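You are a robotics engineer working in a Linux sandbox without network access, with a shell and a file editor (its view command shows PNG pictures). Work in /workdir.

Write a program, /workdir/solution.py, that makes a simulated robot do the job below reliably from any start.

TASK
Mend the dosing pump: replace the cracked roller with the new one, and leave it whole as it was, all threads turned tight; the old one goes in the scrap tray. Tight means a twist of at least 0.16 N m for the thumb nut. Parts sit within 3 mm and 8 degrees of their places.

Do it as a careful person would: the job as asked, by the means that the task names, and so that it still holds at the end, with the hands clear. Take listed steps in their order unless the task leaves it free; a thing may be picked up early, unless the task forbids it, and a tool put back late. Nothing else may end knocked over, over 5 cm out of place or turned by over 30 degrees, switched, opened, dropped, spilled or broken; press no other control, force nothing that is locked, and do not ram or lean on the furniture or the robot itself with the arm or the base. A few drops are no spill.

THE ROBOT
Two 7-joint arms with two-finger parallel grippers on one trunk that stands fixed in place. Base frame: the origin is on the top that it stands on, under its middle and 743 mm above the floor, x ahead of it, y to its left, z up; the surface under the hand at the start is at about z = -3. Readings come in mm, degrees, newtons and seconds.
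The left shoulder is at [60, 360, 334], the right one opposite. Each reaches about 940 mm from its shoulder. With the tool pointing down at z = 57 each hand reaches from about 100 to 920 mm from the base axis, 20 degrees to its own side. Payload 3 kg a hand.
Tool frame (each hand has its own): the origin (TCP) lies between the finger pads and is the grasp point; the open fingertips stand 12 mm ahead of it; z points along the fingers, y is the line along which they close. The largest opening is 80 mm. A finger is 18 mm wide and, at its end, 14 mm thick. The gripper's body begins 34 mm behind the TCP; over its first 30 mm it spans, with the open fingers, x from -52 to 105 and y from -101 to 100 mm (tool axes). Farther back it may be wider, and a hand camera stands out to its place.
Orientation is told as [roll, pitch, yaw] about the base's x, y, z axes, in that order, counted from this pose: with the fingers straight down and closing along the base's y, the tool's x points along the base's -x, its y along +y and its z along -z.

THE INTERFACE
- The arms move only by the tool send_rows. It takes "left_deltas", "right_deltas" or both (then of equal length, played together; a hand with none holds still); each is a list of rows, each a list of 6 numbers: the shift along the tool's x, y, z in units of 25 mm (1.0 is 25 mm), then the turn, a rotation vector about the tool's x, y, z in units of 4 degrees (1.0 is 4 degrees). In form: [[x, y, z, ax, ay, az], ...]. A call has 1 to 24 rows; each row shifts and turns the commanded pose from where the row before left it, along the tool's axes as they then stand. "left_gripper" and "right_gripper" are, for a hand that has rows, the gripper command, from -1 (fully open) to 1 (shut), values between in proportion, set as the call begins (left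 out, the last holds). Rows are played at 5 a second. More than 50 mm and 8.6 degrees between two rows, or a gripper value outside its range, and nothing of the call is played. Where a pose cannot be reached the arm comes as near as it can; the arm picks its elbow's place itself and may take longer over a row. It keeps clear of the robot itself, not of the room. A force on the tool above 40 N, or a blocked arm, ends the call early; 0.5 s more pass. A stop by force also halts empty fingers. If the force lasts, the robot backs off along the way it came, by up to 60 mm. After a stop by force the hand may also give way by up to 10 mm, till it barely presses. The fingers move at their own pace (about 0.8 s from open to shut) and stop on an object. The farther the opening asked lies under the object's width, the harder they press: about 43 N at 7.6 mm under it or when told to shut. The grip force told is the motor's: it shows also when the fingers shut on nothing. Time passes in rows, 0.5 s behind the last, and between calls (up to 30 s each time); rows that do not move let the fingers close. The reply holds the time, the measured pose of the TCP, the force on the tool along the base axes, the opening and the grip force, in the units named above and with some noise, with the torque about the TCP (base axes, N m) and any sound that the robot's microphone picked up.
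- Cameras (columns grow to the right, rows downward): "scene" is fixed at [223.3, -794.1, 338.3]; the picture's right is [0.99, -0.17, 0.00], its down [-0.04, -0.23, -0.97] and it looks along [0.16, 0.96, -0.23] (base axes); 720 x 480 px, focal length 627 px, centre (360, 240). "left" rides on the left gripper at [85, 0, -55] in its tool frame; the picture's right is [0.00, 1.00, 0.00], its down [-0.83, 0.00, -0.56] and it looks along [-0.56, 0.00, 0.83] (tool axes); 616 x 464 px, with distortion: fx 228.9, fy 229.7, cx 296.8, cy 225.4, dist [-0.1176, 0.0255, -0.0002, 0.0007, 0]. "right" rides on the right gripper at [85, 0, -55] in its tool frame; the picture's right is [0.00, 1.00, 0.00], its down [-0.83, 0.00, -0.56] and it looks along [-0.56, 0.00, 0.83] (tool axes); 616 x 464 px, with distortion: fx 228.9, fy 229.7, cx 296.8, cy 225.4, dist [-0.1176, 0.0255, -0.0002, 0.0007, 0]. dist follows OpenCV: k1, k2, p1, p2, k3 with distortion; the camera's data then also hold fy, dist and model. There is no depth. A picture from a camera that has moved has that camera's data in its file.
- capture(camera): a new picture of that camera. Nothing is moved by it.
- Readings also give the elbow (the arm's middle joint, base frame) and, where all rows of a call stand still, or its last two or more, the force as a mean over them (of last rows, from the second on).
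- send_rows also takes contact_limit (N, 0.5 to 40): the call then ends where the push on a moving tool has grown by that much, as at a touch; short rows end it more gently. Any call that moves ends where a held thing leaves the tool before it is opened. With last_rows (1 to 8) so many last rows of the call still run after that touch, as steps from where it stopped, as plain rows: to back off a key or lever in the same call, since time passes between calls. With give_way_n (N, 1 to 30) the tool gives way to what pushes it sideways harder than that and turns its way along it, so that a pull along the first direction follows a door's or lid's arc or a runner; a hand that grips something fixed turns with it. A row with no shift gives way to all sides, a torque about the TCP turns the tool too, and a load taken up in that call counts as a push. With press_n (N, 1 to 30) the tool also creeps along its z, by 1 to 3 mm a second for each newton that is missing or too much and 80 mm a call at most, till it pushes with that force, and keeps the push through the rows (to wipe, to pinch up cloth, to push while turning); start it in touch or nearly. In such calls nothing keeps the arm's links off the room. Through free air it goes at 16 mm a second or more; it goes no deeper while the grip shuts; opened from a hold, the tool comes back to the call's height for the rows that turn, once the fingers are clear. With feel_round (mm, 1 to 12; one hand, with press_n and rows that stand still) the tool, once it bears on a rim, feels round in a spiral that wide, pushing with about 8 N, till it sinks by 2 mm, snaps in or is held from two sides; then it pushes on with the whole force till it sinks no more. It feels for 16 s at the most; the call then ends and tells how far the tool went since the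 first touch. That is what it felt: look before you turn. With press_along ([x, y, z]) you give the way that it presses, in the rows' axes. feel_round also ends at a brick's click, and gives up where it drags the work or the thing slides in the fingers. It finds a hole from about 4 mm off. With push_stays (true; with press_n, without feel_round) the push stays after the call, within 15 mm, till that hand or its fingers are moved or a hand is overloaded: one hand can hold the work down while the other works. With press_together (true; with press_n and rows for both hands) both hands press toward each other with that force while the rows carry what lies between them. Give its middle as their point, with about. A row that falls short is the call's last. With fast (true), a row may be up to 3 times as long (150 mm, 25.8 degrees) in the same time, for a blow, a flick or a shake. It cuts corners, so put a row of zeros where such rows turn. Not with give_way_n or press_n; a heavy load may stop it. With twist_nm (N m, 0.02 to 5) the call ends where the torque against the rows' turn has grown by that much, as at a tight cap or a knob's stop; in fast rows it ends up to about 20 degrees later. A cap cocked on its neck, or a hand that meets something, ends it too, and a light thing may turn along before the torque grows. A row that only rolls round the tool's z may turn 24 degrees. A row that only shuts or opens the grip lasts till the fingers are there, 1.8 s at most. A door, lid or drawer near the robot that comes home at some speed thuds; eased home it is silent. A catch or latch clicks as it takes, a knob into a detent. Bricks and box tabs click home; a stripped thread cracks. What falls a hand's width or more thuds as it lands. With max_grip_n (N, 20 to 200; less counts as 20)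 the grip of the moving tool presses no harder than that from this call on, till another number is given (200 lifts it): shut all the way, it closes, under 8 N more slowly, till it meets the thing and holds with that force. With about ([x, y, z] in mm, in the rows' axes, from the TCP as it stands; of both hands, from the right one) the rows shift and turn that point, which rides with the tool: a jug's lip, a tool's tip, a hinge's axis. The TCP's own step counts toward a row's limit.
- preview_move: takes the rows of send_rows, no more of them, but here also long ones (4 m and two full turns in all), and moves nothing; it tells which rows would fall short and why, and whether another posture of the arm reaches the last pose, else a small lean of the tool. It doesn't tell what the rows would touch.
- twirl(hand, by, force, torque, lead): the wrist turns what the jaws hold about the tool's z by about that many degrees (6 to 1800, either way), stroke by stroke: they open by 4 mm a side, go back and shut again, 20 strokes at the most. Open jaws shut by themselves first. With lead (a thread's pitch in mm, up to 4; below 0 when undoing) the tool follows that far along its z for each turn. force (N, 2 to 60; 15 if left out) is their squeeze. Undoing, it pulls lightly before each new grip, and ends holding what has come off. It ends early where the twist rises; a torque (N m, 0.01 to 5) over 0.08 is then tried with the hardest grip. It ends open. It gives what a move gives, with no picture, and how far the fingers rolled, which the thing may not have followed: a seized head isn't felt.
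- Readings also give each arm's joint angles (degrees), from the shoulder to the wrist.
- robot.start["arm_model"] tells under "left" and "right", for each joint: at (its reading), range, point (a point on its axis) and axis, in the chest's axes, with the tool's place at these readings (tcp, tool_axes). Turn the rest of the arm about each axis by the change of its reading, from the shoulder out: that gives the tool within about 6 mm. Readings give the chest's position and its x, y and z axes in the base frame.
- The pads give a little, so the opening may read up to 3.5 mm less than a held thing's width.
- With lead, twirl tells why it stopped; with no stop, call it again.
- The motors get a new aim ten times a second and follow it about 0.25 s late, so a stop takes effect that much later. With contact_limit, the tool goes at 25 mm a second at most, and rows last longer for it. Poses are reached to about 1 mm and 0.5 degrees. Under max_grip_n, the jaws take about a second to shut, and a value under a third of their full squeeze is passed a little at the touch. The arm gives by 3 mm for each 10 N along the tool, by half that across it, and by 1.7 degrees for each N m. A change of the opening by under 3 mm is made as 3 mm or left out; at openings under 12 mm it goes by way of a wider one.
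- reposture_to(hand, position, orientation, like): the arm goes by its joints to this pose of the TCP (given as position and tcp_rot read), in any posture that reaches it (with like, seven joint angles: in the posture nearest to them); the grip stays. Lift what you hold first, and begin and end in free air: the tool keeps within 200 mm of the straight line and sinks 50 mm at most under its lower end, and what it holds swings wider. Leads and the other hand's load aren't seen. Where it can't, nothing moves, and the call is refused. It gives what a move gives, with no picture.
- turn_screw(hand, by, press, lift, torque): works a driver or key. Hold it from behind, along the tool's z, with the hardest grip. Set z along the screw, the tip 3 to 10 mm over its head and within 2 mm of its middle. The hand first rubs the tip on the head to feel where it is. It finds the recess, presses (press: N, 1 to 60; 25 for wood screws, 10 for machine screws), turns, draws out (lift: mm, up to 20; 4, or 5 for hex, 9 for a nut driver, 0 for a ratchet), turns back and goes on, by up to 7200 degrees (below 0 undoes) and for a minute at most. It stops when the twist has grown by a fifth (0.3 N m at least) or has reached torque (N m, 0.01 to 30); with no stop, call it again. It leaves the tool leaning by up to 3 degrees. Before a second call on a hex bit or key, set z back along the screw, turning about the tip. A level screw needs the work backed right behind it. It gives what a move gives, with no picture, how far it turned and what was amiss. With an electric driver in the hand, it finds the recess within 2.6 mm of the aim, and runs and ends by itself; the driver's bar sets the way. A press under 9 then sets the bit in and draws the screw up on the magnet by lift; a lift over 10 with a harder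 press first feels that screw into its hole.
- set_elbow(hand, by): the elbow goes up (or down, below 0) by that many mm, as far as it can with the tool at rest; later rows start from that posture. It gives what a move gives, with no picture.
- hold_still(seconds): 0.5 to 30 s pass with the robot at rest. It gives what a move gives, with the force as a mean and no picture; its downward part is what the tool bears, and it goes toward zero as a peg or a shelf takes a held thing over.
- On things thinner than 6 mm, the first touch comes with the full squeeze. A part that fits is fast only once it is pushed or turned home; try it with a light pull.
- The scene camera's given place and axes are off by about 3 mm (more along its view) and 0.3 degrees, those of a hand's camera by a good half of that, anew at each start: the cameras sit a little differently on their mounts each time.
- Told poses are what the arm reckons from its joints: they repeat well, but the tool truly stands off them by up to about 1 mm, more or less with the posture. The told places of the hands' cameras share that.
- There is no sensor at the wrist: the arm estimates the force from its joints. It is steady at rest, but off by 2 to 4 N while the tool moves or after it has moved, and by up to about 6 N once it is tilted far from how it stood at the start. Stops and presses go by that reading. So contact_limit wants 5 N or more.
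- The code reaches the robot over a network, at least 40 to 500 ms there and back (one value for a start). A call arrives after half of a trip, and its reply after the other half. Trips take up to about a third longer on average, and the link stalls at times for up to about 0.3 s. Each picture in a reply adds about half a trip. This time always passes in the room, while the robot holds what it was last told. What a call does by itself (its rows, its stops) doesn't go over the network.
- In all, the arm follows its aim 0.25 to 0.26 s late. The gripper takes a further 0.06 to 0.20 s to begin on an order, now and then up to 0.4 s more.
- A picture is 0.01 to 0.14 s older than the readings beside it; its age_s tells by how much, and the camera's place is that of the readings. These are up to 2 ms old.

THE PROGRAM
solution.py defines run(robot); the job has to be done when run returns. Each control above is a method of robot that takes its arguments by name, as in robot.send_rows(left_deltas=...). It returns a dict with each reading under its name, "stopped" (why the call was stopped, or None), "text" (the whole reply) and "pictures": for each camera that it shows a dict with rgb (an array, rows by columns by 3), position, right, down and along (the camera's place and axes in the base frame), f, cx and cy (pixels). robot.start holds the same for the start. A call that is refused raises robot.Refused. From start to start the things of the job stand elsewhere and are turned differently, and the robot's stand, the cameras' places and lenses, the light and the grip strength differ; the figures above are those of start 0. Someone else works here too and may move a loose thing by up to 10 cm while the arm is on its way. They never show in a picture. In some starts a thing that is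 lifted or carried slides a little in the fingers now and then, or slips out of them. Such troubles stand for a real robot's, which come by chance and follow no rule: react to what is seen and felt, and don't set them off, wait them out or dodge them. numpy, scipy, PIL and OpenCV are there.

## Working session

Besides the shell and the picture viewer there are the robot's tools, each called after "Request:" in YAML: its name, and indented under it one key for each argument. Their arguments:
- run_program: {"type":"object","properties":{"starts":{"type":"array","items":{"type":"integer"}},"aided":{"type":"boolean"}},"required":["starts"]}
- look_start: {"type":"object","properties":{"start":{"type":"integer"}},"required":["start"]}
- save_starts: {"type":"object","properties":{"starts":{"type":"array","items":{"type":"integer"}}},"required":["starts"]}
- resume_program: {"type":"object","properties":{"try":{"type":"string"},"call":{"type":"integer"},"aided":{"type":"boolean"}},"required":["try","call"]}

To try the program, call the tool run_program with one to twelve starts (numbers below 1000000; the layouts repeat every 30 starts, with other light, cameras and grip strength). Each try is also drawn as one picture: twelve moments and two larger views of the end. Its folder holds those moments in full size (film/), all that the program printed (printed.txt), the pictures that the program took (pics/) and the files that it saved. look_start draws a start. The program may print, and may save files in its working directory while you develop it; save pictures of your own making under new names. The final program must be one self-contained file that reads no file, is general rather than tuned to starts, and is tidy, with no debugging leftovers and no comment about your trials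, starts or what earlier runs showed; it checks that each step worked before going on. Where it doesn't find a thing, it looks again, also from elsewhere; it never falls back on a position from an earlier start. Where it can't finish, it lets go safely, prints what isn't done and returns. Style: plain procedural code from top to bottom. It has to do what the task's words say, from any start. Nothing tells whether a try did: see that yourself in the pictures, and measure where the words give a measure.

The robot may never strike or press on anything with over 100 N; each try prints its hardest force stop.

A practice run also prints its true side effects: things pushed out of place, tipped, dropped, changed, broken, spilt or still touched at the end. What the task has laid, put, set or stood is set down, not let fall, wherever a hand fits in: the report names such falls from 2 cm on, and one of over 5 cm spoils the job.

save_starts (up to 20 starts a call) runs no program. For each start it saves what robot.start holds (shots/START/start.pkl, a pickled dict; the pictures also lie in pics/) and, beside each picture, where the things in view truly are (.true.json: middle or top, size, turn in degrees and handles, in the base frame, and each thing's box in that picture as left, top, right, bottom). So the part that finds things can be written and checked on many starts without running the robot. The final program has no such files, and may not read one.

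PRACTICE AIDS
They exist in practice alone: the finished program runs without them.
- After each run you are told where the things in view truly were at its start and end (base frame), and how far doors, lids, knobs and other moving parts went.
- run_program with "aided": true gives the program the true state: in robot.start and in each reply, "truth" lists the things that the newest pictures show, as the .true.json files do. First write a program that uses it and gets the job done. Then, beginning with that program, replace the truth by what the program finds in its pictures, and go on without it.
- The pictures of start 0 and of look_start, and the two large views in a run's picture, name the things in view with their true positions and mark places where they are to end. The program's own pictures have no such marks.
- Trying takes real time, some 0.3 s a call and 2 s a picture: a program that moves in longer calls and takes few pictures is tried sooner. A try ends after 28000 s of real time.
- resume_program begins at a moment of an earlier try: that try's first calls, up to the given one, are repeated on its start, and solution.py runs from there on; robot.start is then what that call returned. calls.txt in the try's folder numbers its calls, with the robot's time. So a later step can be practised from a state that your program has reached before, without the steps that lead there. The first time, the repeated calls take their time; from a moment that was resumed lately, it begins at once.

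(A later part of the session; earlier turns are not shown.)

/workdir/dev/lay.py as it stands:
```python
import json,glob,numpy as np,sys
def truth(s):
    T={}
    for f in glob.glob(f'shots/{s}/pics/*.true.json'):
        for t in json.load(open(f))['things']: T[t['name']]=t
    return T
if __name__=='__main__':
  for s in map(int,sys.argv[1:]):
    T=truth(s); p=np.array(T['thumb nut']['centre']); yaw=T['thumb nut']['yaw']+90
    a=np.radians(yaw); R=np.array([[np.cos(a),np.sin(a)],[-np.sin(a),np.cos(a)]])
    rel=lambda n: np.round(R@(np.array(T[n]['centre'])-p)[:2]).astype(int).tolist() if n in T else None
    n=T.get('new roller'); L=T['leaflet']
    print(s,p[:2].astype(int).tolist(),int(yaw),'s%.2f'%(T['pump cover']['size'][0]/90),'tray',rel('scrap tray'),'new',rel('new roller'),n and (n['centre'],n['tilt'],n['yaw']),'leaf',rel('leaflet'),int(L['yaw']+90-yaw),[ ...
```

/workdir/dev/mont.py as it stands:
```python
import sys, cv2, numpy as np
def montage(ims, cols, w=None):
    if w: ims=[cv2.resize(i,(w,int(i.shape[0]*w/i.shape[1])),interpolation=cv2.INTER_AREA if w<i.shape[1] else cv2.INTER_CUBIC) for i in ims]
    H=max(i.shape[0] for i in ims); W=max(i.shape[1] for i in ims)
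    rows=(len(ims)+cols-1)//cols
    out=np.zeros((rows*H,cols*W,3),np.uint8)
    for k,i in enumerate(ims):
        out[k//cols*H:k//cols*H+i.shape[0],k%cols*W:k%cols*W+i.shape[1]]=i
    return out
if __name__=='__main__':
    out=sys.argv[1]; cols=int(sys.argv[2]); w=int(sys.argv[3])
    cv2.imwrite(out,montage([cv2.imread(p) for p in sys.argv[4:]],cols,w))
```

```bash
cd /workdir/dev && cat src/d_hand.py
```

```text
# ---------------------------------------------------------------- picking up and setting down

def over_seat(part):
    return part.seat is not None and norm((part.p - part.seat)[:2]) < 3 and tilt_of(part.R[:, 2]) < 7


def in_yaw_range(yaw, period=360.0):
    """The yaws within the wrist's range that are the same as this one."""
    low, high = job.arm.yaws
    return np.arange(wrap(yaw, low + period / 2, period), high, period)


def grip_pose(part, middle, top, yaw, pitch, aside=0.0):
    """Where the tool stands to grip the part about middle, that far off the pads' own middle.

    top is the way to the end that the part is held by when it is fitted; zero for a grip that has no such end.
    """
    across, _, ahead = tool_axes(yaw, pitch).T
    slant = np.sqrt(1 - np.clip(top @ ahead, -1, 0) ** 2)
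    tips = middle + 3 * slant * top + (7 * slant - part.tip * job.scale * (1 - slant)) * ahead + aside * across
    floor = part.p[2] - lowest(part, part.R) + 9 * norm(ahead[:2]) + 1.5
    return at_height(tips, max(tips[2], floor)) - FINGERTIP * ahead, yaw, pitch


def seat_grip(part):
    return grip_pose(part, part.p, UP, part.seat_grip_yaw, 0)


def backed_off(pose, distance):
    p, yaw, pitch = pose
    return p - distance * tool_axes(yaw, pitch)[:, 2], yaw, pitch


def sides_to_grip(part):
    """(cost, way, middle, top, width): the sides from which a part that doesn't stand upright can be gripped."""
    axis, none = part.R[:, 2], np.zeros(3)
    tilt = tilt_of(axis)
    if part is job.plate and tilt > 60:
        spokes = [part.R @ toward(angle) for angle in (0, 120, 240)]
        return [(0, heading(np.cross(spoke, axis)) - 90, part.p - job.scale * (PIN_CIRCLE / 2 * spoke + 5.4 * axis),
                 none, OVER_TWO_EYES) for spoke in spokes if abs(np.cross(spoke, axis)[2]) < 0.5]
    if tilt > 150:
        return [(0, way, part.p, axis, part.width) for way in range(0, 360, 15)]
    sides = [(0, heading(axis), part.p, axis, part.width)]
    if tilt > 60 and is_roller(part):
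        sides.append((0, heading(-axis), part.p, -axis, part.width))
    if abs(tilt - 90) < 25 and part is not job.cover:
        sides += [(100, heading(axis) + turn, part.p, none, 2 * part.foot - 1) for turn in (90, -90)]
    return sides


def grip_choices(part):
    """(cost, middle, top, yaw, pitch, width): the grips on the part; those that can set it upright cost least."""
    axis, choices = part.R[:, 2], []
    tilt = tilt_of(axis)
    if tilt < 30:
        yaws = in_yaw_range(heading(part.R[:, 0]), 60) if part is job.plate else in_yaw_range(part.grip_yaw, 15)
        choices += [(3 * tilt + 3 * abs(pitch) + abs(yaw - part.grip_yaw) / 10, part.p, axis, yaw, pitch, part.width)
                    for yaw in yaws for pitch in (0, -15, 15, -30, 30, 40)]
    for cost, way, middle, top, width in sides_to_grip(part) if tilt >= 7 else []:
        for turn, limit in ((0, PITCH_RANGE[1]), (180, PITCH_RANGE[0])):
            for yaw, share in itertools.product(in_yaw_range(way + turn), (1, 0.67, 0.33, 0, -0.5)):
                pitch = share * np.clip(limit, -tilt, tilt)
                choices.append((cost + tilt - abs(pitch) + tilt * (1 - share) + abs(yaw) / 20,
                                middle, top, yaw, pitch, width))
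    return choices


def choose_grip(part):
    """The best grip that has room and is within reach, as (pose, width, opening)."""
    if over_seat(part):
        return seat_grip(part), part.width * job.scale, opening_for(part)
    blocks, ranked = obstacles(but=part), []
    for (cost, *grip, width), aside, spare in itertools.product(grip_choices(part), (0, -4, 4), (SPARE, SPARE / 2)):
        pose, width = grip_pose(part, *grip, aside), width * job.scale
        hand = hand_points(width + spare)
        room = gap(np.vstack([placed(hand, pose), placed(hand, backed_off(pose, 42))]), blocks)
        if room > 0 and gap(placed(hand_points(width + 4), pose), part_blocks(part)) > -1:
            cost += 200 * sum(abs(pose[1] - bad[1]) + abs(pose[2] - bad[2]) < 25 and norm(pose[0] - bad[0]) < 20
                              for bad in job.failed_grips)
            cost += 4 * max(0, -slack(pose)) + 8 * abs(aside) + 6 * (SPARE - spare)
            ranked.append((cost + 3 * max(0, 10 - room) + 30 * max(0, 3 - room), pose, width, width + spare))
    for _, pose, width, opening in sorted(ranked, key=lambda choice: choice[0])[:40]:
        if reachable(backed_off(pose, 42), pose):
            return pose, width, opening
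    part.beyond = job.arm
    raise Trouble(f"there is no room to grip the {part.name}")


def still_there(part):
    """A last look before the fingers go down round the part."""
    view = look()
    if not in_sight(eye_of(view), part.p, 0.5 * min(part.radius, 14)):
        return True
    p = triangulate(part, [view], part.p, part.R, 8)
    p, _, likes = refine(part, [view], p, part.R, AXES[:2])
    return norm(p - part.p) < (3.5 if job.arm is job.main else 8) and likes[0] > 0.6 * SURE[part.colour]


def note_hold(part):
    """Notes how the part sits in the closed fingers, which have centred and squared it."""
    p, R = measured()
    attitude = R.T @ part.R
    if is_roller(part) and attitude[2, 2] > 0:
        attitude = attitude @ TOOL_DOWN
    axis = attitude[:, 2]
    square = Rotation.align_vectors([axis * ([0, 1, 0] if abs(axis[1]) > 0.7 else [1, 0, 1])], [axis])[0].as_matrix()
    job.held, part.fitted, part.beyond = part, False, None
    job.hold = SimpleNamespace(p=R.T @ (part.p - p) * [1, 0, 1], R=square @ attitude,
                               pitch=job.pitch, width=reading("width"), bias=0)
    part.p, part.R = p + R @ job.hold.p, R @ job.hold.R


def go_round(part, pose):
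    """Brings the open fingers to their grip pose, by feel and slowly at the end."""
    near = (job.p, job.yaw, job.pitch)
    way = route(near, backed_off(pose, 5), 4)[1:] + route(backed_off(pose, 5), pose, 1.3)[1:]
    if play(way, contact_limit=7):
        if norm(job.p - pose[0]) > 2.5:
            raise Trouble(f"the fingers have met something on the way to the {part.name}")
        pose = (at_height(pose[0], max(pose[0][2], job.p[2] + 0.5)), *pose[1:])
    settle(*pose)


def pick_up(part):
    """Grips the part and lifts it clear. Tells whether it was still where it had been seen."""
    set_jaws(opening_for(part))
    pose, width, opening = choose_grip(part)
    if abs(opening - opening_for(part)) > 1:
        set_jaws(opening)
    travel(*backed_off(pose, 42))
    settle(*backed_off(pose, 34))
    if not part.fitted and not still_there(part):
        return False
    job.failed_grips.append(pose)
    go_round(part, pose)
    set_jaws(0)
    if abs(reading("width") - width) > 3:
        set_jaws(opening)
        part.fitted = False
        raise Trouble(f"the fingers have missed the {part.name}")
    job.failed_grips.pop()
    note_hold(part)
    part.grip_yaw = pose[1]
    lift_clear()
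    return True


def lift_clear():
    """Draws the part straight up, slowly at first: it may sit tight on a pin or in its seat."""
    start = job.p
    if job.held is not job.old and in_sight(placed(CAMERA, (start, job.yaw, job.pitch)), job.held.p, 8):
        job.hold.bias = seen_in_hand()
    move_freely(start + 12 * UP, step=2)
    move_freely(at_height(start, max(start[2] + 32, job.table + 62)), step=5)


def tilt_at(pitch):
    """The tilt of the part in the hand at that pitch of the tool."""
    return tilt_of(tool_axes(0, pitch) @ job.hold.R[:, 2])


def upright_pitch():
    """The pitch of the tool at which the part in the hand stands upright."""
    return float(np.degrees(np.arctan2(job.hold.R[0, 2], -job.hold.R[2, 2])))


def seen_in_hand():
    """How much farther out of the fingers a picture shows the held part than it is thought to sit."""
    part, view = job.held, look()
    mark = job.bore if part is job.new else part
    return max(np.arange(-5, 12, 0.25), key=lambda out: likeness(mark, view, part.p + out * view["tool"][:, 2], part.R))


def has_slid():
    """Looks whether the part has slid in the fingers, and if so notes how it sits now."""
    shift = seen_in_hand() - job.hold.bias
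    if shift > 1.6:
        job.hold.p = job.hold.p + shift * UP
        take_in(job.reply)
    return shift > 1.6


def held_squarely():
    depth = FINGERTIP + job.held.tip * job.scale
    return abs(job.hold.pitch) + tilt_at(0) < 4 and abs(job.hold.p[0]) < 2 and -3 < job.hold.p[2] - depth < 5.5


def pose_for(point, yaw, pitch):
    """The pose of the tool that brings the origin of the held part to that point."""
    return point - tool_axes(yaw, pitch) @ job.hold.p, yaw, pitch


def resting_pose(place, support, yaw, pitch):
    return pose_for(at_height(place, support + lowest(job.held, tool_axes(yaw, pitch) @ job.hold.R)), yaw, pitch)


def set_down(pose):
    """Lowers the held part till it touches, and lets go."""
    p, yaw, pitch = pose
    travel(p + 15 * UP, yaw, pitch)
    feel_down(p[2] - 10, p[2])
    part = job.held
    let_go()
    if tilt_of(part.R[:, 2]) < 35:
        part.R = turned(heading(part.R[:, 0]))
    move_freely(*backed_off((job.p, yaw, pitch), 25), step=12)


def free_places(part):
    """Places on the bare table, near the pump but out of the way of the other things, the best first."""
    bare = cv2.distanceTransform((job.taken < 0.5).astype(np.uint8), cv2.DIST_L2, 5) * CELL
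    own, main = distances_to(job.arm.shoulder), distances_to(job.main.shoulder)
    cost = distances_to(job.pump) + np.maximum(0, MAP_X - job.pump[0]) + np.maximum(0, 370 - np.minimum(own, main))
    cost += sum(np.maximum(0, 300 - distances_to(arm.shoulder)) for arm in job.arms)
    cost += 500 * ((main < 320) | (main > 700))
    keep_off = [(other.p, 170 if other is job.cover or part is job.cover else 90) for other in job.parts
                if other is not part and other.p is not None and not other.fitted]
    for p, apart in keep_off + [(job.tray.p, 135 + part.radius), (job.pump, 240 if part is job.cover else 0)]:
        cost += 3 * np.maximum(0, apart - distances_to(p))
    usable = (bare > part.radius + 20) & (own > 320) & (own < 700) & (MAP_X > 190)
    return [place for place, value in peaks(np.where(usable, -cost, -np.inf), 200, 16) if value > -np.inf]


def way_to_lay(part):
    """(tilt, pitch): the most upright rest that the wrist can turn the held part to, or near enough to fall into."""
    ways = []
    for rest, pitch in itertools.product(part.rests, np.arange(PITCH_RANGE[0], PITCH_RANGE[1] + 1)):
        miss, allowed = round(abs(tilt_at(pitch) - rest)), 18 if rest else heading([part.foot, part.radius]) - 10
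        ways.append(((max(0, miss - allowed), rest, miss, abs(pitch)), rest, pitch))
    return min(ways)[1:]


def lay_aside():
    """Sets the held part down on the table. If it won't stand upright yet, it leaves room for the next grip."""
    part = job.held
    rest, pitch = way_to_lay(part)
    hand, blocks, places = hand_points(opening_for(part)), obstacles(), free_places(part)
    yaws = sorted(in_yaw_range(part.grip_yaw, 30),
                  key=lambda yaw: abs(yaw - part.grip_yaw) + abs(yaw + 40 * job.arm.side))
    for margin, count in ((15, 50), (5, 50), (15, None), (5, None)):
        for place, yaw in itertools.product(places[:count], yaws):
            pose = resting_pose(place, job.table, yaw, pitch)
            poses = [pose] + [(at_height(place, height(part.radius + 5)), yaw, lean) for lean in PITCH_RANGE if rest]
            cloud = np.vstack([placed(held_points(), pose)] + [placed(hand, other) for other in poses])
            if min(map(slack, poses)) > 0 and gap(cloud, blocks) > margin and \
                    reachable((pose[0] + 15 * UP, yaw, pitch), pose):
                part.grip_yaw = yaw if job.arm is job.main else 0
                return set_down(pose)
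    raise Trouble(f"there is no room to set the {part.name} down")


def arm_for(part):
    """The arm that gets at the part best."""
    if part.fitted or part.p is None:
        return job.main
    return min(job.arms, key=lambda arm: (arm is part.beyond, not WRIST_NEAR < reach(arm, part.p) < WRIST_FAR,
                                          arm is not job.main))


def fetch(part):
    """Ends with the part in the main arm's hand, held any way round."""
    for _ in range(5):
        use_arm(arm_for(part))
        if not part.fitted:
            locate(part)
            if norm(part.p - job.tray.p) < 130:
                look_at_tray()
        if pick_up(part):
            if job.arm is job.main:
                return
            lay_aside()
            part.beyond = job.arm
    raise Trouble(f"the {part.name} doesn't stay where it was seen")


def bring_over_seat(part, entry):
    """Ends with the part held squarely, with its foot just over the nominal height entry above its seat."""
    for _ in range(8):
        if job.held is None:
            fetch(part)
        while held_squarely():
            yaw = part.seat_grip_yaw
            if part is job.cover or part is job.plate:
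                yaw = wrap(part.seat_yaw + job.yaw - heading(part.R[:, 0]), np.mean(job.arm.yaws))
                yaw = min(in_yaw_range(yaw, 120), key=lambda other: abs(other - yaw))
            point = at_height(part.seat, height(entry + part.foot))
            travel(*pose_for(point + 12 * UP, yaw, upright_pitch()))
            if not has_slid():
                return settle(*pose_for(point + 3 * UP, yaw, upright_pitch()))
        lay_aside()
    raise Trouble(f"the {part.name} can't be held squarely")
```

```bash
cd /workdir/dev && cat src/e_job.py; cat src/z_harness.py; cat build.py ed.py stress.py
```

```text
# ---------------------------------------------------------------- the steps of the job

def survey():
    """Finds the pump, the leaflet, the scrap tray and, roughly, the new roller."""
    views = []
    for wider in (False, True):
        views += look_over_table(wider)
        map_table(views)
        if find_pump(views) and find_tray(views):
            job.table = job.cover.p[2] - job.cover.seat_height
            find_leaflet()
            job.new.p = next(iter(sightings(job.new, views)), None)
            job.main = max(job.arms, key=lambda arm: min(reach(arm, job.pump), reach(arm, job.tray.p) + 90))
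            return
    raise Trouble("the pump or the scrap tray is nowhere to be seen")


def sight_knob():
    """Finds the knob and, from pictures with the hand turned differently, how far the camera is off its mount."""
    cover = job.cover
    views = [look_from(cover.p + 130 * UP, 0, 0)]
    for yaw in (-160 * job.arm.side, 0):
        travel(cover.p + 42 * UP, yaw, 0)
        views.append(look())
    job.arm.camera_error = np.zeros(3)
    rows, values = [0.1 * np.eye(5)[2:]], [np.zeros(3)]
    for view in views:
        ray = line_of_sight(cover, view, cover.p, AXES, 12)
        if ray is None:
            raise Trouble("the cover's knob isn't in the picture")
        across = AXES - np.outer(ray, ray)
        rows.append(across @ np.c_[AXES[:, :2], -view["tool"]])
        values.append(across @ (eye_of(view) - cover.p))
    rough = np.linalg.lstsq(np.vstack(rows), np.concatenate(values), rcond=None)[0]

    def likes(u):
        job.arm.camera_error = u[2:]
        return [likeness(cover, view, cover.p + u[:2] @ AXES[:2], AXES) for view in views]

    best = rough + climb(lambda u: sum(likes(rough + u)), 5)
    if min(likes(best)) < 0.75 * SURE["dark"] or norm(job.arm.camera_error) > 9:
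        job.arm.camera_error = np.zeros(3)
        raise Trouble("the cover's knob can't be made out")
    job.pump = at_height(cover.p[:2] + best[:2], 0)
    note_seat(cover, job.pump, 0, 0)


def touch(point):
    """Feels with the fingertips for the height of a surface that is thought to be at that point."""
    p = point + FINGERTIP * UP
    travel(p + 20 * UP, 0, 0)
    settle(p + 15 * UP, 0, 0)
    if not feel_down(p[2] - 15, p[2] + 3) or abs(job.p[2] - p[2]) > 13:
        raise Trouble("the fingers don't find a surface where it was seen")
    z = job.p[2] - FINGERTIP
    move_freely(job.p + 10 * UP)
    return z


def measure_pump():
    """Finds the heights of the cover and of the table by touch."""
    cover, opening = job.cover, 54
    set_jaws(opening)
    top = touch(cover.p + (COVER_TOP - cover.seat_height) * UP)
    job.table = top - COVER_TOP
    hand, blocks = hand_points(opening), obstacles()
    bare = [at_height(place, job.table) for place in free_places(job.nut)
            if gap(placed(hand, (at_height(place, job.table + FINGERTIP), 0, 0)), blocks) > 15]
    if not bare:
        raise Trouble("there is no room to feel for the table")
    table = touch(bare[0])
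    job.table, job.scale = table, (top - table) / COVER_TOP
    cover.p = at_height(cover.p, height(cover.seat_height))


def note_seat(part, place, yaw, grip_yaw):
    part.seat, part.seat_yaw = at_height(place, height(part.seat_height)), yaw
    part.p, part.R, part.fitted = part.seat, turned(yaw), True
    part.seat_grip_yaw = part.grip_yaw = grip_yaw


def take_off(part):
    """Takes a part off the pump and lays it on the table."""
    if job.held is None:
        if not part.fitted:
            locate(part)
            if support_at(part.p) == job.table:
                return
        fetch(part)
    lay_aside()


def take_cover_off():
    take_off(job.cover)


def sight_on_axis(part, views, turns=()):
    """The pose of a part that sits on the pump's axis, if the pictures show it there."""
    start = at_height(job.pump, height(part.seat_height))
    R = max((turned(yaw) for yaw in (range(0, 120, 10) if part is job.plate else [0])),
            key=lambda R: sum(likeness(part, view, start, R) for view in views))
    p, R, likes = refine(part, views, triangulate(part, views, start, R, 6), R, AXES, turns)
    if np.median(likes) < 0.8 * SURE[part.colour] or norm((p - start)[:2]) > 2.5:
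        raise Trouble(f"the {part.name} isn't to be seen on the pump")
    return p, R


def twirl(**options):
    job.reply = job.robot.twirl(hand=job.arm.name, **options)
    rebase()
    return job.reply["stopped"] or ""


def nut_rise():
    """Looks how far the nut between the open fingers stands over its seat."""
    view, nut = look(), job.nut
    guess = max((nut.seat + rise * UP for rise in range(-2, 13)), key=lambda p: likeness(nut, view, p, AXES))
    p, _, likes = refine(nut, [view], guess, AXES, [UP, view["tool"][:, 1]])
    if likes[0] < 0.75 * SURE["yellow"] or norm((p - nut.seat)[:2]) > 2.5:
        nut.fitted = False
        raise Trouble("the thumb nut has left the stud")
    nut.p = at_height(nut.seat, p[2])
    return proud_by(nut)


def reach_for_nut():
    pose = seat_grip(job.nut)
    if norm(job.p - pose[0]) < 8:
        return settle(pose[0], np.clip(job.yaw, *job.arm.yaws), 0)
    set_jaws(opening_for(job.nut))
    travel(*backed_off(pose, 22))
    settle(*backed_off(pose, 16))
    go_round(job.nut, pose)


def unscrew_nut():
    """Turns the nut off the stud and ends holding it."""
    nut = job.nut
    for _ in range(9):
        reach_for_nut()
        if "come off" in twirl(by=-1500, force=30, torque=1.0, lead=-THREAD_PITCH):
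            nut.p = at_height(measured()[0], job.p[2] - FINGERTIP - nut.tip * job.scale)
            note_hold(nut)
            return lift_clear()
        nut_rise()
    raise Trouble("the thumb nut doesn't come off")


def take_nut_off():
    nut = job.nut
    if nut.seat is None:
        p, _ = sight_on_axis(nut, look_closely(at_height(job.pump, height(nut.seat_height))))
        job.pump = at_height((job.pump + p) / 2, 0)
        note_seat(nut, job.pump, 0, 0)
    if nut.fitted:
        unscrew_nut()
    take_off(nut)


def take_plate_off():
    plate = job.plate
    if plate.seat is None:
        p, R = sight_on_axis(plate, look_closely(at_height(job.pump, height(plate.seat_height))), [UP])
        yaw = heading(R[:, 0])
        note_seat(plate, p, yaw, wrap(yaw, -45 * job.arm.side, 120))
        job.pins = [at_height(p + PIN_CIRCLE * job.scale * toward(yaw + turn), height(job.old.seat_height))
                    for turn in (0, 120, 240)]
    take_off(plate)


def find_cracked_roller():
    """The cracked roller is the discoloured one."""
    views = look_closely(at_height(job.pump, height(job.old.seat_height)))
    face = job.scale * disc(7, 11, 11)[0][None]
    stains = [np.mean([np.median(sample(view, "warmth", pin + face) - 0.3 * sample(view, "light", pin + face))
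                       for view in views]) for pin in job.pins]
    if max(stains) - np.median(stains) < 0.15:
        raise Trouble("the cracked roller can't be told from the others")
    pin = job.pins[np.argmax(stains)]
    yaw = wrap(heading(job.pump - pin), -60 * job.arm.side, 180)
    note_seat(job.old, pin, 0, yaw)
    job.new.seat, job.new.seat_grip_yaw = job.old.seat, yaw


def look_at_tray():
    """Finds the tray again from close by, as it may have been moved."""
    for _ in range(4):
        last = job.tray.p
        yaw, pitch = stance(last)
        if not find_tray([look_from(at_height(last, height(190)) - (45 - 3 * pitch) * toward(yaw), yaw, pitch)]):
            find_tray(look_over_table())
        elif norm(job.tray.p - last) < 10:
            return
    raise Trouble("the scrap tray is nowhere to be seen")


def in_tray(part):
    inside = np.abs(turned(job.tray.yaw).T @ (part.p - job.tray.p))[:2] < job.tray.half - 5
    return inside.all() and part.p[2] < height(24)


def lower_into_tray():
    hand, blocks = hand_points(opening_for(job.old)), obstacles()
    yaws = sorted(in_yaw_range(0, 30), key=abs)
    for pitch, yaw in itertools.product((0, 15, -15, 28, -28, 40), yaws):
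        pose = resting_pose(job.tray.p, height(4), yaw, pitch)
        if slack(pose) > 0 and gap(placed(hand, pose), blocks) > 5 and reachable((pose[0] + 15 * UP, yaw, pitch), pose):
            return set_down(pose)
    raise Trouble("the hand can't get into the scrap tray")


def scrap_cracked_roller():
    old = job.old
    for _ in range(4):
        if job.held is None and not old.fitted:
            locate(old)
            look_at_tray()
            if in_tray(old):
                return
        if job.held is None:
            fetch(old)
        look_at_tray()
        lower_into_tray()
    raise Trouble("the cracked roller isn't in the scrap tray")


def proud_by(part):
    """How far the part in the hand still stands over its seat."""
    return part.p[2] - part.seat[2]


def lower_to(part, proud):
    """Lowers the held part till it stands that far over its seat, or touches."""
    z = job.p[2] - proud_by(part) + proud
    feel_down(z, max(z, job.p[2] - proud_by(part)), 9)


def feed_on(part, proud, enough):
    """Lowers the held part toward its seat. Where it lands on an edge above enough, it tries round about."""
    start, yaw, pitch = job.p, job.yaw, job.pitch
    for radius, way in [(0, 0), *itertools.product((1.2, 2.5), (180, 60, 300, 0, 120, 240))]:
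        settle(start + radius * toward(way), yaw, pitch)
        lower_to(part, proud)
        if proud_by(part) < enough:
            return
        move_freely(at_height(job.p, start[2]), step=4)
    raise Trouble(f"the {part.name} doesn't find the way onto its seat")


def push_home(part, newtons):
    press(newtons, rows=10)
    if proud_by(part) > 3:
        raise Trouble(f"the {part.name} doesn't go onto its seat")
    let_go()
    check_seated(part)


def check_seated(part):
    """Looks whether the part that was let go sits at its place."""
    part.p, part.R = part.seat, turned(part.seat_yaw)
    views = look_closely(part.seat)
    p, _, likes = refine(part, views, triangulate(part, views, part.p, part.R, 5), part.R, AXES)
    if norm(p - part.seat) > 3 or np.median(likes) < 0.7 * SURE[part.colour]:
        raise Trouble(f"the {part.name} doesn't sit at its place")
    part.fitted = True


def fit_new_roller():
    """On its pin, the roller's foot is tilted inward so that it passes the tube instead of landing on it."""
    new = job.new
    bring_over_seat(new, PIN_TOP)
    yaw, pitch = job.yaw, job.pitch
    feed_on(new, 11, 18)
    inward = np.sign(toward(yaw) @ (job.pump - new.seat))
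    move(*pose_for(new.p, yaw, pitch - 5 * inward), contact_limit=15)
    lower_to(new, 2.5)
    press(12)
    move(*pose_for(new.p, yaw, pitch - inward), contact_limit=15)
    push_home(new, 12)


def refit_plate():
    plate = job.plate
    bring_over_seat(plate, STUD_TOP)
    yaw = job.yaw
    feed_on(plate, -3, 10)
    for turn in (3, -3, 6, -6):
        if proud_by(plate) > 2.5:
            move(job.p + 2 * UP, yaw + turn, contact_limit=15)
            lower_to(plate, -3)
    push_home(plate, 15)


def twist_on_nut():
    """Turns the nut on with the hardest grip. The twist that it stands is what the reading drops by on letting go."""
    reach_for_nut()
    set_jaws(0)
    move(job.p, job.yaw - 6)
    move(job.p, job.yaw - 6)
    take_in(job.robot.hold_still(seconds=0.5))
    loaded = reading("ft_torque")[2]
    set_jaws(opening_for(job.nut))
    return loaded - reading("ft_torque")[2]


def screw_nut_on():
    nut = job.nut
    if not nut.fitted:
        bring_over_seat(nut, STUD_TOP)
        if not feel_down(job.p[2] - 12, job.p[2] - 3, 8):
            raise Trouble("the thumb nut doesn't meet the stud")
        job.held, nut.fitted = None, True
    for calls in range(8):
        if reading("width") > nut.width * job.scale + 5:
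            reach_for_nut()
        stopped = twirl(by=1800, force=15, torque=NUT_TORQUE, lead=THREAD_PITCH)
        rise = nut_rise()
        if "torque asked" in stopped and rise < 2 and any(twist_on_nut() > 0.2 for _ in range(4)):
            return check_seated(nut)
        if calls > 0 and rise > 7.5:
            nut.fitted = False
            raise Trouble("the thumb nut doesn't take the thread")
    raise Trouble("the thumb nut doesn't come tight")


def refit_cover():
    cover = job.cover
    bring_over_seat(cover, RING_TOP)
    feed_on(cover, -2, 4.5)
    press(30, rows=12)
    if "snap" not in job.reply["text"] and proud_by(cover) > 0.7:
        raise Trouble("the cover doesn't snap home")
    let_go()
    check_seated(cover)


def draw_back():
    """Frees the hand after a step has gone wrong."""
    rebase()
    with contextlib.suppress(OutOfReach):
        move(job.p + 30 * UP, step=5)
    if job.held:
        lay_aside()


def carry_out(step):
    """Tries a step till it works. Tells whether it did."""
    for _ in range(6):
        try:
            if job.tangled:
                draw_back()
                job.tangled = False
            use_arm(job.main)
            step()
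            return True
        except (Trouble, job.robot.Refused) as trouble:
            print(f"Trying again: {trouble}.")
            job.tangled = True
    return False


def retire():
    """Sets down what the hand may still hold, and takes the hand away from the work."""
    with contextlib.suppress(Trouble, job.robot.Refused):
        draw_back()
    with contextlib.suppress(Trouble, job.robot.Refused):
        if job.held:
            feel_down(job.table, job.table)
            let_go()
    with contextlib.suppress(Trouble, job.robot.Refused):
        move(at_height(job.p, max(job.p[2], job.table + 240)))


def run(robot):
    left, right = make_arm("left", 1), make_arm("right", -1)
    job.__dict__.update(robot=robot, reply=robot.start, arms=[left, right], main=left, arm=right,
                        held=None, tangled=False, failed_grips=[],
                        scale=1.0, table=0.0, pump=None, pins=[], leaflet=[], tray=None)
    make_parts()
    rebase()
    steps = [("finding the things on the table", survey),
             ("measuring the pump", measure_pump),
             ("finding the pump's axis", sight_knob),
             ("taking the cover off", take_cover_off),
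             ("taking the thumb nut off", take_nut_off),
             ("taking the rotor plate off", take_plate_off),
             ("finding the cracked roller", find_cracked_roller),
             ("putting the cracked roller in the scrap tray", scrap_cracked_roller),
             ("fitting the new roller", fit_new_roller),
             ("putting the rotor plate back", refit_plate),
             ("screwing the thumb nut tight", screw_nut_on),
             ("putting the cover back", refit_cover)]
    while steps and carry_out(steps[0][1]):
        steps.pop(0)
    retire()
    print("Not done: " + ", ".join(task for task, _ in steps) + "." if steps else "The pump is mended.")


# ================= practice harness (not in the final file)
import pickle as _pk, time as _time, traceback as _tb, sys as _sys, functools as _ft
_L = open('log.txt', 'w'); _T = {}; _REC = []; _SNAP = []; _N = SimpleNamespace(all=0, calls=0, pics=0, depth=0, clock=0)
def _log(*a):
    _L.write('  ' * _N.depth + ' '.join(str(x) for x in a) + '\n'); _L.flush()
def _r(x, n=1): return np.round(np.asarray(x, float), n).tolist()
_NAMES = {'cover': 'pump cover'}
def _truth_origin(part):
    t = _T.get(_NAMES.get(part.name, part.name))
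    if not t: return None
    c = np.array(t['centre'])
    if part.name == 'cover' and t['tilt'] < 20: c[2] = t['foot_top_z'][1] - 6 * job.scale
    if part.name == 'rotor plate': c = c - 4.2 * job.scale * toward(t['yaw'] - 90)
    return c, t['tilt'], t['yaw']
class _Proxy:
    def __init__(s, robot):
        s._r = robot; s.start = robot.start; s.Refused = robot.Refused
    def __getattr__(s, name):
        def call(**kw):
            r = getattr(s._r, name)(**kw)
            _N.all += 1
            if name != 'preview_move': _N.calls += 1
            for t in r.get('truth') or []: _T[t['name']] = t
            rec = {k: v for k, v in r.items() if k != 'pictures'}
            if name == 'capture':
                _N.pics += 1
                pic = dict(r['pictures'][job.arm.name]); cv2.imwrite('v%03d.png' % _N.pics, pic.pop('rgb')[..., ::-1]); rec['pic'] = pic; rec['n'] = _N.pics
                rec['R'] = measured()[1]; rec['width'] = job.reply[job.arm.name + '_width']; rec['tcp'] = measured()[0]
                rec['state'] = dict(arm=job.arm.name, white=job.arm.white, table_tint=job.arm.table_tint, camera_error=job.arm.camera_error.copy(), scale=job.scale, table=job.table)
                _log('. pic', _N.pics, 'call', _N.calls)
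            elif name == 'preview_move':
                if 'short' in r['text']: _log('. preview', len(kw[job.arm.name + '_deltas']), r['text'][:130].replace('\n', ' '))
            else:
                _N.clock = r['clock']
                ex = [l for l in r['text'].split('\n') if not l.startswith(('left_', 'right_', 'chest', 'clock', 'left joints', 'right joints', 'stops so far', 'head pan'))]
                o = {k.split('_')[-1]: round(float(v), 2) for k, v in kw.items() if np.isscalar(v) and k != 'hand'}
                h = ''
                if job.held and r.get('truth') and any(t['name'] == _NAMES.get(job.held.name, job.held.name) for t in r['truth']):
                    c, ti, ya = _truth_origin(job.held); R = Rotation.from_euler('xyz', r[job.arm.name + '_tcp_rot'], degrees=True).as_matrix() @ TOOL_DOWN
                    h = 'HOLD %s err %s tilt %s' % (job.held.name, _r(R.T @ (c - r[job.arm.name + '_position']) - job.hold.p), ti)
                _log('. %d %.0fs' % (_N.calls, r['clock']), job.arm.name[0].upper(), name[:5], len(kw.get(job.arm.name + '_deltas', [])), o or '', r[job.arm.name + '_position'], r[job.arm.name + '_tcp_rot'], 'q%s' % _r(r[job.arm.name + '_joint angles'], 0)[:3] if abs(r[job.arm.name + '_joint angles'][2]) > 40 else '', 'F', _r(r.get(job.arm.name + '_mean force', r[job.arm.name + '_contact_force']), 0), 'w', r[job.arm.name + '_width'], 'T%s' % r[job.arm.name + '_ft_torque'][2] if name == 'hold_still' or 'twist_nm' in kw else '', ex or '', h)
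            _REC.append((name, rec))
            return r
        return call
def _fmt(a):
    if isinstance(a, SimpleNamespace): return getattr(a, 'name', 'ns')
    if isinstance(a, np.ndarray): return str(_r(a)) if a.size <= 6 else 'R(t%.1f y%.1f)' % (tilt_of(a[:, 2]), heading(a[:, 0])) if a.shape == (3, 3) else 'arr'
    if isinstance(a, (list, tuple)): return '[' + ','.join(_fmt(x) for x in a[:4]) + ']'
    if isinstance(a, dict): return 'view'
    if isinstance(a, float): return '%.2f' % a
    return getattr(a, '__name__', str(a))
def _trace(name):
    f = globals()[name]
    @_ft.wraps(f)
    def g(*a, **k):
        tag = ''
        if _N.depth == 0 or name in ('feed_on', 'pick_up', 'lay_aside', 'locate', 'check_seated'):
            st = {k: v for k, v in job.__dict__.items() if k not in ('robot', 'reply')}
            _SNAP.append((_N.all, name, _pk.dumps(st))); tag = '@%d' % _N.all
        _log('>', name, *[_fmt(x) for x in a], tag); _N.depth += 1; t0 = _time.process_time()
        try:
            out = f(*a, **k)
        except Trouble as e:
            _log('!! TROUBLE', e); raise
        finally:
            _N.depth -= 1
        extra = ''
        part = a[0] if a and isinstance(a[0], SimpleNamespace) else job.cover if name in ('sight_knob', 'survey') else None
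        if part is not None and part.p is not None and name in ('pin_down', 'note_seat', 'sight_knob', 'survey', 'check_seated', 'bring_over_seat', 'feed_on') and _truth_origin(part):
            c, ti, ya = _truth_origin(part); extra = 'EST %s %s err %s truetilt %s' % (part.name, _r(part.p), _r(part.p - c), ti)
        if name in ('sight_knob', 'survey'): extra += ' scale %.3f table %.1f cam %s' % (job.scale, job.table, _r(job.arm.camera_error))
        if out is not None or extra: _log('<', name, _fmt(out), extra)
        return out
    globals()[name] = g
for _n in _TRACED: _trace(_n)
_run = run
def run(robot):
    proxy = _Proxy(robot)
    try:
        _before(proxy)
        _resumed(proxy) if _resumed else _run(proxy)
    except Exception:
        _log(_tb.format_exc()); print(_tb.format_exc()[-700:])
    print('clock', _N.clock, 'cpu %.0f' % _time.process_time())
    _pk.dump(_REC, open('rec.pkl', 'wb')); _pk.dump(_SNAP, open('snap.pkl', 'wb'))
_resumed = None

import sys,glob,re
core=''.join(open(f).read() for f in sorted(glob.glob('/workdir/dev/src/[a-y]_*.py')))
if sys.argv[1]=='debug':
    names='edge_homeward survey measure_pump sight_knob take_cover_off take_nut_off take_plate_off find_cracked_roller scrap_cracked_roller fit_new_roller refit_plate screw_nut_on refit_cover retire locate pin_down exact_pose sightings choose_grip still_there pick_up seen_in_hand has_slid twist_on_nut touch lay_aside set_down bring_over_seat feed_on push_home straighten_arm check_seated nut_rise sight_on_axis note_seat look_at_tray find_tray refine draw_back'.split()
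    extra=''.join(open(f).read() for f in sys.argv[2:])
    defs=set(re.findall(r'^def (\w+)',core,re.M))
    core+='\n_TRACED=%r\ndef _before(robot): pass\n'%[n for n in names if n in defs]+open('/workdir/dev/src/z_harness.py').read()+extra
open('/workdir/solution.py','w').write(core)
compile(core,'solution.py','exec')
def sub(f,a,b):
    s=open('/workdir/dev/src/'+f).read(); assert s.count(a)==1,(f,a,s.count(a)); open('/workdir/dev/src/'+f,'w').write(s.replace(a,b))
def setf(f,name,new):
    import re
    s=open('/workdir/dev/src/'+f).read()
    m=re.search(r'^def %s\(.*?(?=^def |^# ----|^class |\Z)'%name,s,re.M|re.S); assert m,name
    tail='\n\n\n' if m.end()<len(s) else '\n'
    open('/workdir/dev/src/'+f,'w').write(s[:m.start()]+(new.strip('\n')+tail if new.strip() else '')+s[m.end():])

A,B,C,D,J='a_base.py','b_see.py','c_move.py','d_hand.py','e_job.py'

_travel = travel; _S = SimpleNamespace(rng=None, done={}, p=0.4)
def _before(robot):
    _S.rng = np.random.default_rng(int(robot.start['pictures']['left']['rgb'].sum()) % 100000 + _SEED)
def travel(p, yaw, pitch):
    part, rng = job.held, _S.rng
    if not part or _S.done.get(part.name, 0) >= 1 or rng.random() > _S.p or part.name not in _WHO:
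        return _travel(p, yaw, pitch)
    _S.done[part.name] = _S.done.get(part.name, 0) + 1
    mid = job.p + (p - job.p) * rng.choice([rng.random(), 1.0]); mid[2] = max(job.p[2], min(p[2], 150))
    lean = rng.uniform(*_LEAN) if part is not job.cover else rng.uniform(0, 45)
    at = mid + rng.uniform(20, 100) * toward(rng.uniform(0, 360)); at[0] = max(at[0], 170)
    y = float(np.clip(bearing(at), *job.arm.yaws)) if reach(job.arm, at) < 520 else float(np.clip(bearing(at) - 90 * job.arm.side, *job.arm.yaws))
    with contextlib.suppress(OutOfReach):
        go_to((at_height(at, clear_height([(at, y, lean)], at[2], 15)), y, lean))
    _log('## DROP', part.name, _r(job.p), 'lean %.0f' % job.pitch)
    job.held = None; set_jaws(60); take_in(job.robot.hold_still(seconds=1))
    with contextlib.suppress(OutOfReach):
        go_to((at_height(mid, clear_height([(mid, yaw, 0)], max(mid[2], 130), 15)), yaw, 0))
    set_jaws(0)
    part.p = at_height(mid, support_at(mid) + part.foot)
    raise Trouble(f"the {part.name} has slipped (test)")
_SEED = 0; _LEAN = (10, 100); _WHO = ('cover', 'thumb nut', 'rotor plate', 'cracked roller', 'new roller')
```

```bash
cd /workdir/dev && cp -r src src_bak3 && ls runs | tail -15; cat lg.sh; cat sd.py | head -50; grep -n "choose_grip\|preview" runs/034_start59/log.txt | tail -40 | cut -c1-220
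```

```text
033_start43
033_start45
033_start51
033_start52
033_start53
033_start56
033_start59
034_start32
034_start52
034_start56
034_start59
034_start61
034_start63
034_start64
034_start67
#!/bin/bash
# lg.sh run from_pattern nlines
grep -v -E "\. pic|> refine|< refine" runs/$1/log.txt | sed -e 's/; the commanded pose now.*got"/"/; s/stopped in row \([0-9]*\) (left hand): the force on the tool changed by as much as was asked/TOUCH r\1/; s/send_ //; s/contact_limit/cl/; s/left_gripper/g/; s/^ *//' | awk -v p="$2" -v n=$3 -v k=${4:-1} '$0~p{c++} c>=k{print; if(++m>=n) exit}' | cut -c1-${5:-230}
# sd.py runprefix : what came of each drop
import sys,glob,re
for d in sorted(glob.glob('/workdir/dev/runs/%s_start*'%sys.argv[1]),key=lambda s:int(s.split('start')[-1])):
    if len(sys.argv)>2 and d.split('start')[-1] not in sys.argv[2:]: continue
    L=[l.strip() for l in open(d+'/log.txt')]; out=[]; prev=''; who=None; ex=''
    for s in L:
        if s.startswith('## DROP') or ('has slipped out' in s and s!=prev): who=re.search('cover|thumb nut|rotor plate|cracked roller|new roller',s)[0]; out.append('\n   '+('DROP ' if s[0]=='#' else 'SLIP ')+who+':')
        elif 'TROUBLE' in s and s!=prev and '(test)' not in s:
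            m='!'+s[11:]
            if not out or out[-1]!=m: out.append(m)
        elif s.startswith('< exact_pose'): ex=re.search(r'R\(t([\d.]+)',s)[1].split('.')[0]
        elif s.startswith('< pin_down True') and who and who in s:
            p=eval(re.search(r'(\[.*?\])',s)[1]); m='(%.0f,%.0f,%.0f t%s/%s)'%(*p,ex,s.split()[-1])
            if not (len(out)>1 and out[-1].startswith('!there is no')): out.append(m)
        elif s.startswith('< pin_down False'): out.append('x')
        elif 'passed its limit' in s: out.append('FORCE'+re.search(r'limit at (\d+)',s)[1])
        elif 'Error' in s: out.append(s)
        prev=s
    t=open(d+'/printed.txt').read()
    print(d.split('/')[-1],'OK' if 'is mended' in t else 'FAIL',re.search(r'clock.*',t)[0],' '.join(out)[:1500])
1931:      > choose_grip thumb nut 
1932:      < choose_grip [[[274.1, 226.1, 11.7],90.00,15],27.70,41.70] 
1998:      > choose_grip thumb nut 
1999:      < choose_grip [[[274.4, 225.5, 11.7],90.00,15],27.70,41.70] 
2065:      > choose_grip thumb nut 
2066:      < choose_grip [[[273.5, 225.5, 11.7],90.00,15],27.70,41.70] 
2131:      > choose_grip thumb nut 
2132:      < choose_grip [[[273.6, 225.7, 11.7],90.00,15],27.70,41.70] 
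2198:      > choose_grip thumb nut 
2199:      < choose_grip [[[283.4, 221.6, 11.7],90.00,15],27.70,41.70] 
2263:      > choose_grip thumb nut 
2264:      < choose_grip [[[273.9, 225.4, 11.7],90.00,15],27.70,41.70] 
2329:      > choose_grip thumb nut 
2330:      < choose_grip [[[274.0, 225.6, 11.7],90.00,15],27.70,41.70] 
2398:      > choose_grip thumb nut 
2399:      < choose_grip [[[274.1, 224.7, 11.7],90.00,15],27.70,41.70] 
2466:      > choose_grip thumb nut 
2467:      < choose_grip [[[273.8, 226.1, 11.7],90.00,15],27.70,41.70] 
2533:      > choose_grip thumb nut 
2534:      < choose_grip [[[274.1, 226.8, 11.7],90.00,15],27.70,41.70] 
2603:      > choose_grip thumb nut 
2604:      < choose_grip [[[274.0, 225.1, 11.7],90.00,15],27.70,41.70] 
2672:      > choose_grip thumb nut 
2673:      < choose_grip [[[273.4, 224.4, 11.7],90.00,15],27.70,41.70] 
2745:      > choose_grip thumb nut 
2746:      < choose_grip [[[274.2, 225.1, 11.7],90.00,15],27.70,41.70] 
2812:      > choose_grip thumb nut 
2813:      < choose_grip [[[274.3, 225.5, 11.7],90.00,15],27.70,41.70] 
2880:      > choose_grip thumb nut 
2881:      < choose_grip [[[274.5, 224.9, 11.7],90.00,15],27.70,41.70] 
2947:      > choose_grip thumb nut 
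2948:      < choose_grip [[[274.5, 224.8, 11.7],90.00,15],27.70,41.70] 
3015:      > choose_grip thumb nut 
3016:      < choose_grip [[[273.2, 225.1, 11.7],90.00,15],27.70,41.70] 
3081:      > choose_grip thumb nut 
3082:      < choose_grip [[[274.6, 226.2, 11.7],90.00,15],27.70,41.70] 
3149:      > choose_grip thumb nut 
3150:      < choose_grip [[[273.6, 225.7, 11.7],90.00,15],27.70,41.70] 
3216:      > choose_grip thumb nut 
3217:      < choose_grip [[[273.7, 225.9, 11.7],90.00,15],27.70,41.70] 
```

```bash
cd /workdir/dev && sed -n 1905,2000p runs/034_start59/log.txt | grep -v -E "\. pic|refine" | cut -c1-200; cat off.py; cat resume.py
```

```text
        < exact_pose [[274.1, 224.6, 3.5],R(t0.0 y-78.8),[0.85,0.85,0.57]] 
      < pin_down True EST thumb nut [274.1, 224.6, 3.7] err [0.1, 0.6, 0.7] truetilt 0
    > pick_up thumb nut @886
      . 844 1468s R send_ 1 {'gripper': -0.04} [358.1, 224.2, 78.2] [0.2, 0.0, -0.1]  F [1.0, -0.0, 0.0] w 42.0   
      > choose_grip thumb nut 
      < choose_grip [[[274.1, 226.1, 11.7],90.00,15],27.70,41.70] 
      . 845 1473s R send_ 13  [274.4, 237.0, 78.7] [-0.1, 14.9, 89.9]  F [-1.0, 0.0, -2.0] w 42.0   
      . 846 1474s R send_ 1  [274.2, 237.4, 52.3] [-0.1, 14.9, 89.8]  F [0.0, 1.0, -0.0] w 42.0   
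      . 847 1475s R send_ 1  [273.7, 235.1, 44.5] [-0.1, 14.9, 89.7]  F [-0.0, 1.0, 0.0] w 42.0   
      . 848 1476s R send_ 1  [274.8, 235.1, 44.5] [-0.1, 14.9, 89.7]  F [-1.0, 1.0, -1.0] w 42.0   
      . 849 1477s R send_ 1  [273.5, 235.0, 44.4] [-0.1, 14.9, 90.3]  F [-1.0, 1.0, -1.0] w 42.0   
      . 850 1478s R send_ 1  [274.6, 234.4, 44.5] [0.3, 15.2, 90.0]  F [-2.0, 1.0, -3.0] w 42.0   
      > still_there thumb nut 
      < still_there True 
      . 852 1482s R send_ 12 {'limit': 7.0} [273.9, 226.2, 12.2] [0.3, 15.2, 90.0]  F [-2.0, 1.0, -0.0] w 42.0   
      . 853 1483s R send_ 1  [273.8, 226.1, 12.2] [0.3, 15.2, 90.0]  F [-2.0, 1.0, -0.0] w 42.0   
      . 854 1484s R send_ 1 {'gripper': 1.0} [273.9, 226.1, 12.2] [0.3, 15.2, 90.0]  F [-2.0, 1.0, -0.0] w 28.0   
      > seen_in_hand 
      < seen_in_hand 0.25 
      . 856 1486s R send_ 6  [274.2, 225.4, 24.1] [0.3, 15.2, 90.0]  F [0.0, 1.0, -2.0] w 28.0   HOLD thumb nut err [0.7, -0.8, 0.8] tilt 1
      . 857 1488s R send_ 7  [274.1, 225.7, 58.4] [0.3, 15.2, 90.0]  F [-1.0, 1.0, -1.0] w 28.0   HOLD thumb nut err [0.9, -1.0, 1.2] tilt 1
    < pick_up True 
    > lay_aside @901
      > set_down [[273.0, 225.5, 12.2],90.00,15.00] 
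        . 858 1490s R send_ 1  [273.0, 226.0, 59.2] [0.2, 15.2, 90.0]  F [-1.0, 1.0, -0.0] w 28.0   HOLD thumb nut err [1.2, -1.0, 1.1] tilt 1
        . 859 1491s R send_ 2  [273.6, 225.5, 27.6] [0.3, 15.2, 90.0]  F [-0.0, 0.0, -1.0] w 28.0   HOLD thumb nut err [0.6, -0.5, 1.4] tilt 1
        . 860 1494s R send_ 13 {'limit': 6.0} [273.5, 225.6, 12.3] [0.3, 15.2, 90.0]  F [-0.0, 0.0, -0.0] w 28.0  ["stopped in row 11 (right hand): the force on the tool changed by as much as was aske
        . 861 1495s R send_ 1 {'gripper': -0.05} [273.6, 225.6, 12.3] [0.3, 15.2, 90.0]  F [0.0, 1.0, -1.0] w 42.0   
        . 862 1497s R send_ 3  [273.1, 231.2, 36.4] [0.3, 15.2, 90.0]  F [-1.0, 1.0, 0.0] w 42.0   
    > locate thumb nut @907
      > pin_down thumb nut [273.5, 224.1, 3.8] 
        . 863 1498s R send_ 2  [272.6, 230.8, 78.2] [0.2, 14.9, 90.0]  F [-0.0, 1.0, -2.0] w 42.0   
        . 864 1501s R send_ 13  [358.2, 288.6, 78.8] [-0.1, 0.1, 0.0]  F [-1.0, 1.0, -0.0] w 42.0   
        . 866 1504s R send_ 4  [357.5, 158.1, 78.3] [0.0, 0.1, 0.2]  F [0.0, 1.0, -0.0] w 42.0   
        . 868 1505s R send_ 2  [358.3, 223.3, 78.8] [-0.3, 0.1, 0.3]  F [-0.0, 1.0, 1.0] w 42.0   
        > exact_pose thumb nut [view,view,view] [273.5, 224.1, 3.8] -3.70 14 
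        < exact_pose [[274.4, 223.9, 3.4],R(t0.0 y-78.8),[0.85,0.83,0.53]] 
      < pin_down True EST thumb nut [274.4, 223.9, 3.7] err [0.4, 0.9, 0.7] truetilt 0
    > pick_up thumb nut @914
      . 870 1508s R send_ 1 {'gripper': -0.04} [357.9, 223.1, 78.7] [0.0, 0.1, 0.3]  F [0.0, 1.0, 1.0] w 42.0   
      > choose_grip thumb nut 
      < choose_grip [[[274.4, 225.5, 11.7],90.00,15],27.70,41.70] 
      . 871 1514s R send_ 13  [274.4, 235.6, 78.5] [0.0, 15.2, 90.2]  F [0.0, -1.0, -1.0] w 42.0   
import sys,pickle,time,glob,json,numpy as np,cv2
sys.path.insert(0,'/workdir/dev')
from mont import montage
from lay import truth
for f in sorted(glob.glob('/workdir/dev/src/[a-y]_*.py')): exec(compile(open(f).read(),f,'exec'))
def reset():
    job.__dict__.clear(); job.scale=1.0; job.table=0.0; job.arms=[make_arm('left',1),make_arm('right',-1)]; job.arm=job.main=job.arms[0]; job.held=None; job.tray=None; job.pins=[]; job.leaflet=[]; job.pump=None; job.failed_grips=[]; make_parts()
def pv(path):
    r=pickle.load(open(path,'rb')); pic=list(r['pictures'].values())[0]
    R=Rotation.from_euler('xyz',r['left_tcp_rot'],degrees=True).as_matrix()@TOOL_DOWN
    if job.arm.white is None: learn_colours(pic)
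    v=make_view(pic,R,r['left_width']); v['truth']={t['name']:t for t in r.get('truth') or []}; v['tcp']=np.array(r['left_position']); return v
def overlay(part,v,p,R,sc=3,m=14):
    a=window(part,v,p,R,m)
    if a is None: return np.zeros((10,10,3),np.uint8)
    im=cv2.resize(v['rgb'][a][...,::-1].copy(),None,fx=sc,fy=sc,interpolation=cv2.INTER_CUBIC)
    for c,_,_ in part.pieces:
        uv=(project(v,job.scale*c@R.T+p)-(a[1].start,a[0].start)+.5)*sc-.5
        cv2.polylines(im,[cv2.convexHull((uv*16).astype(np.int32))],True,(0,255,0),1,cv2.LINE_AA,4)
    return im
def recs(run):
    return pickle.load(open(run+'/rec.pkl','rb'))
def rv(run,n,rec=None):
    rec=rec or recs(run)
    T={}
    for name,r in rec:
        for t in r.get('truth') or []: T[t['name']]=t
        if name=='capture' and r['n']==n: break
    pic=dict(r['pic'],rgb=cv2.imread(f'{run}/v{n:03d}.png')[...,::-1].copy())
    st=r['state']; job.arm=job.arms[st.get('arm')=='right']
    if st['white'] is None: learn_colours(pic)
    else: job.arm.white,job.arm.table_tint=st['white'],st['table_tint']
    job.arm.camera_error,job.scale,job.table=st['camera_error'],st['scale'],st['table']
    v=make_view(pic,r['R'],r['width']); v['truth']=dict(T); v['tcp']=r['tcp']; return v
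def crop(v,p,key='rgb',h=45,sc=3):
    u=project(v,p)[0].round().astype(int)
    im=v[key]
    im=im[...,::-1] if key=='rgb' else np.dstack([np.clip(im*255,0,255).astype(np.uint8)]*3)
    im=cv2.copyMakeBorder(np.ascontiguousarray(im),h,h,h,h,cv2.BORDER_CONSTANT)
    return cv2.resize(im[u[1]:u[1]+2*h,u[0]:u[0]+2*h],None,fx=sc,fy=sc,interpolation=cv2.INTER_CUBIC)
# resume.py run call bodyfile : builds a debug solution that restores the job state and runs the body
import sys,pickle,base64,zlib,subprocess
run,call,body=sys.argv[1],int(sys.argv[2]),sys.argv[3]
snap=[s for s in pickle.load(open(f'/workdir/dev/runs/{run}/snap.pkl','rb')) if s[0]==call][-1]
code='''
import base64, zlib
def _resumed(robot):
    job.__dict__.update(_pk.loads(zlib.decompress(base64.b64decode(%r))))
    job.robot = robot; job.reply = robot.hold_still(seconds=0.5)
'''%base64.b64encode(zlib.compress(snap[2])).decode()+''.join('    '+l for l in open(body))
open('/tmp/extra.py','w').write(code)
subprocess.run(['python','/workdir/dev/build.py','debug','/tmp/extra.py'],check=True); print(snap[:2])
```

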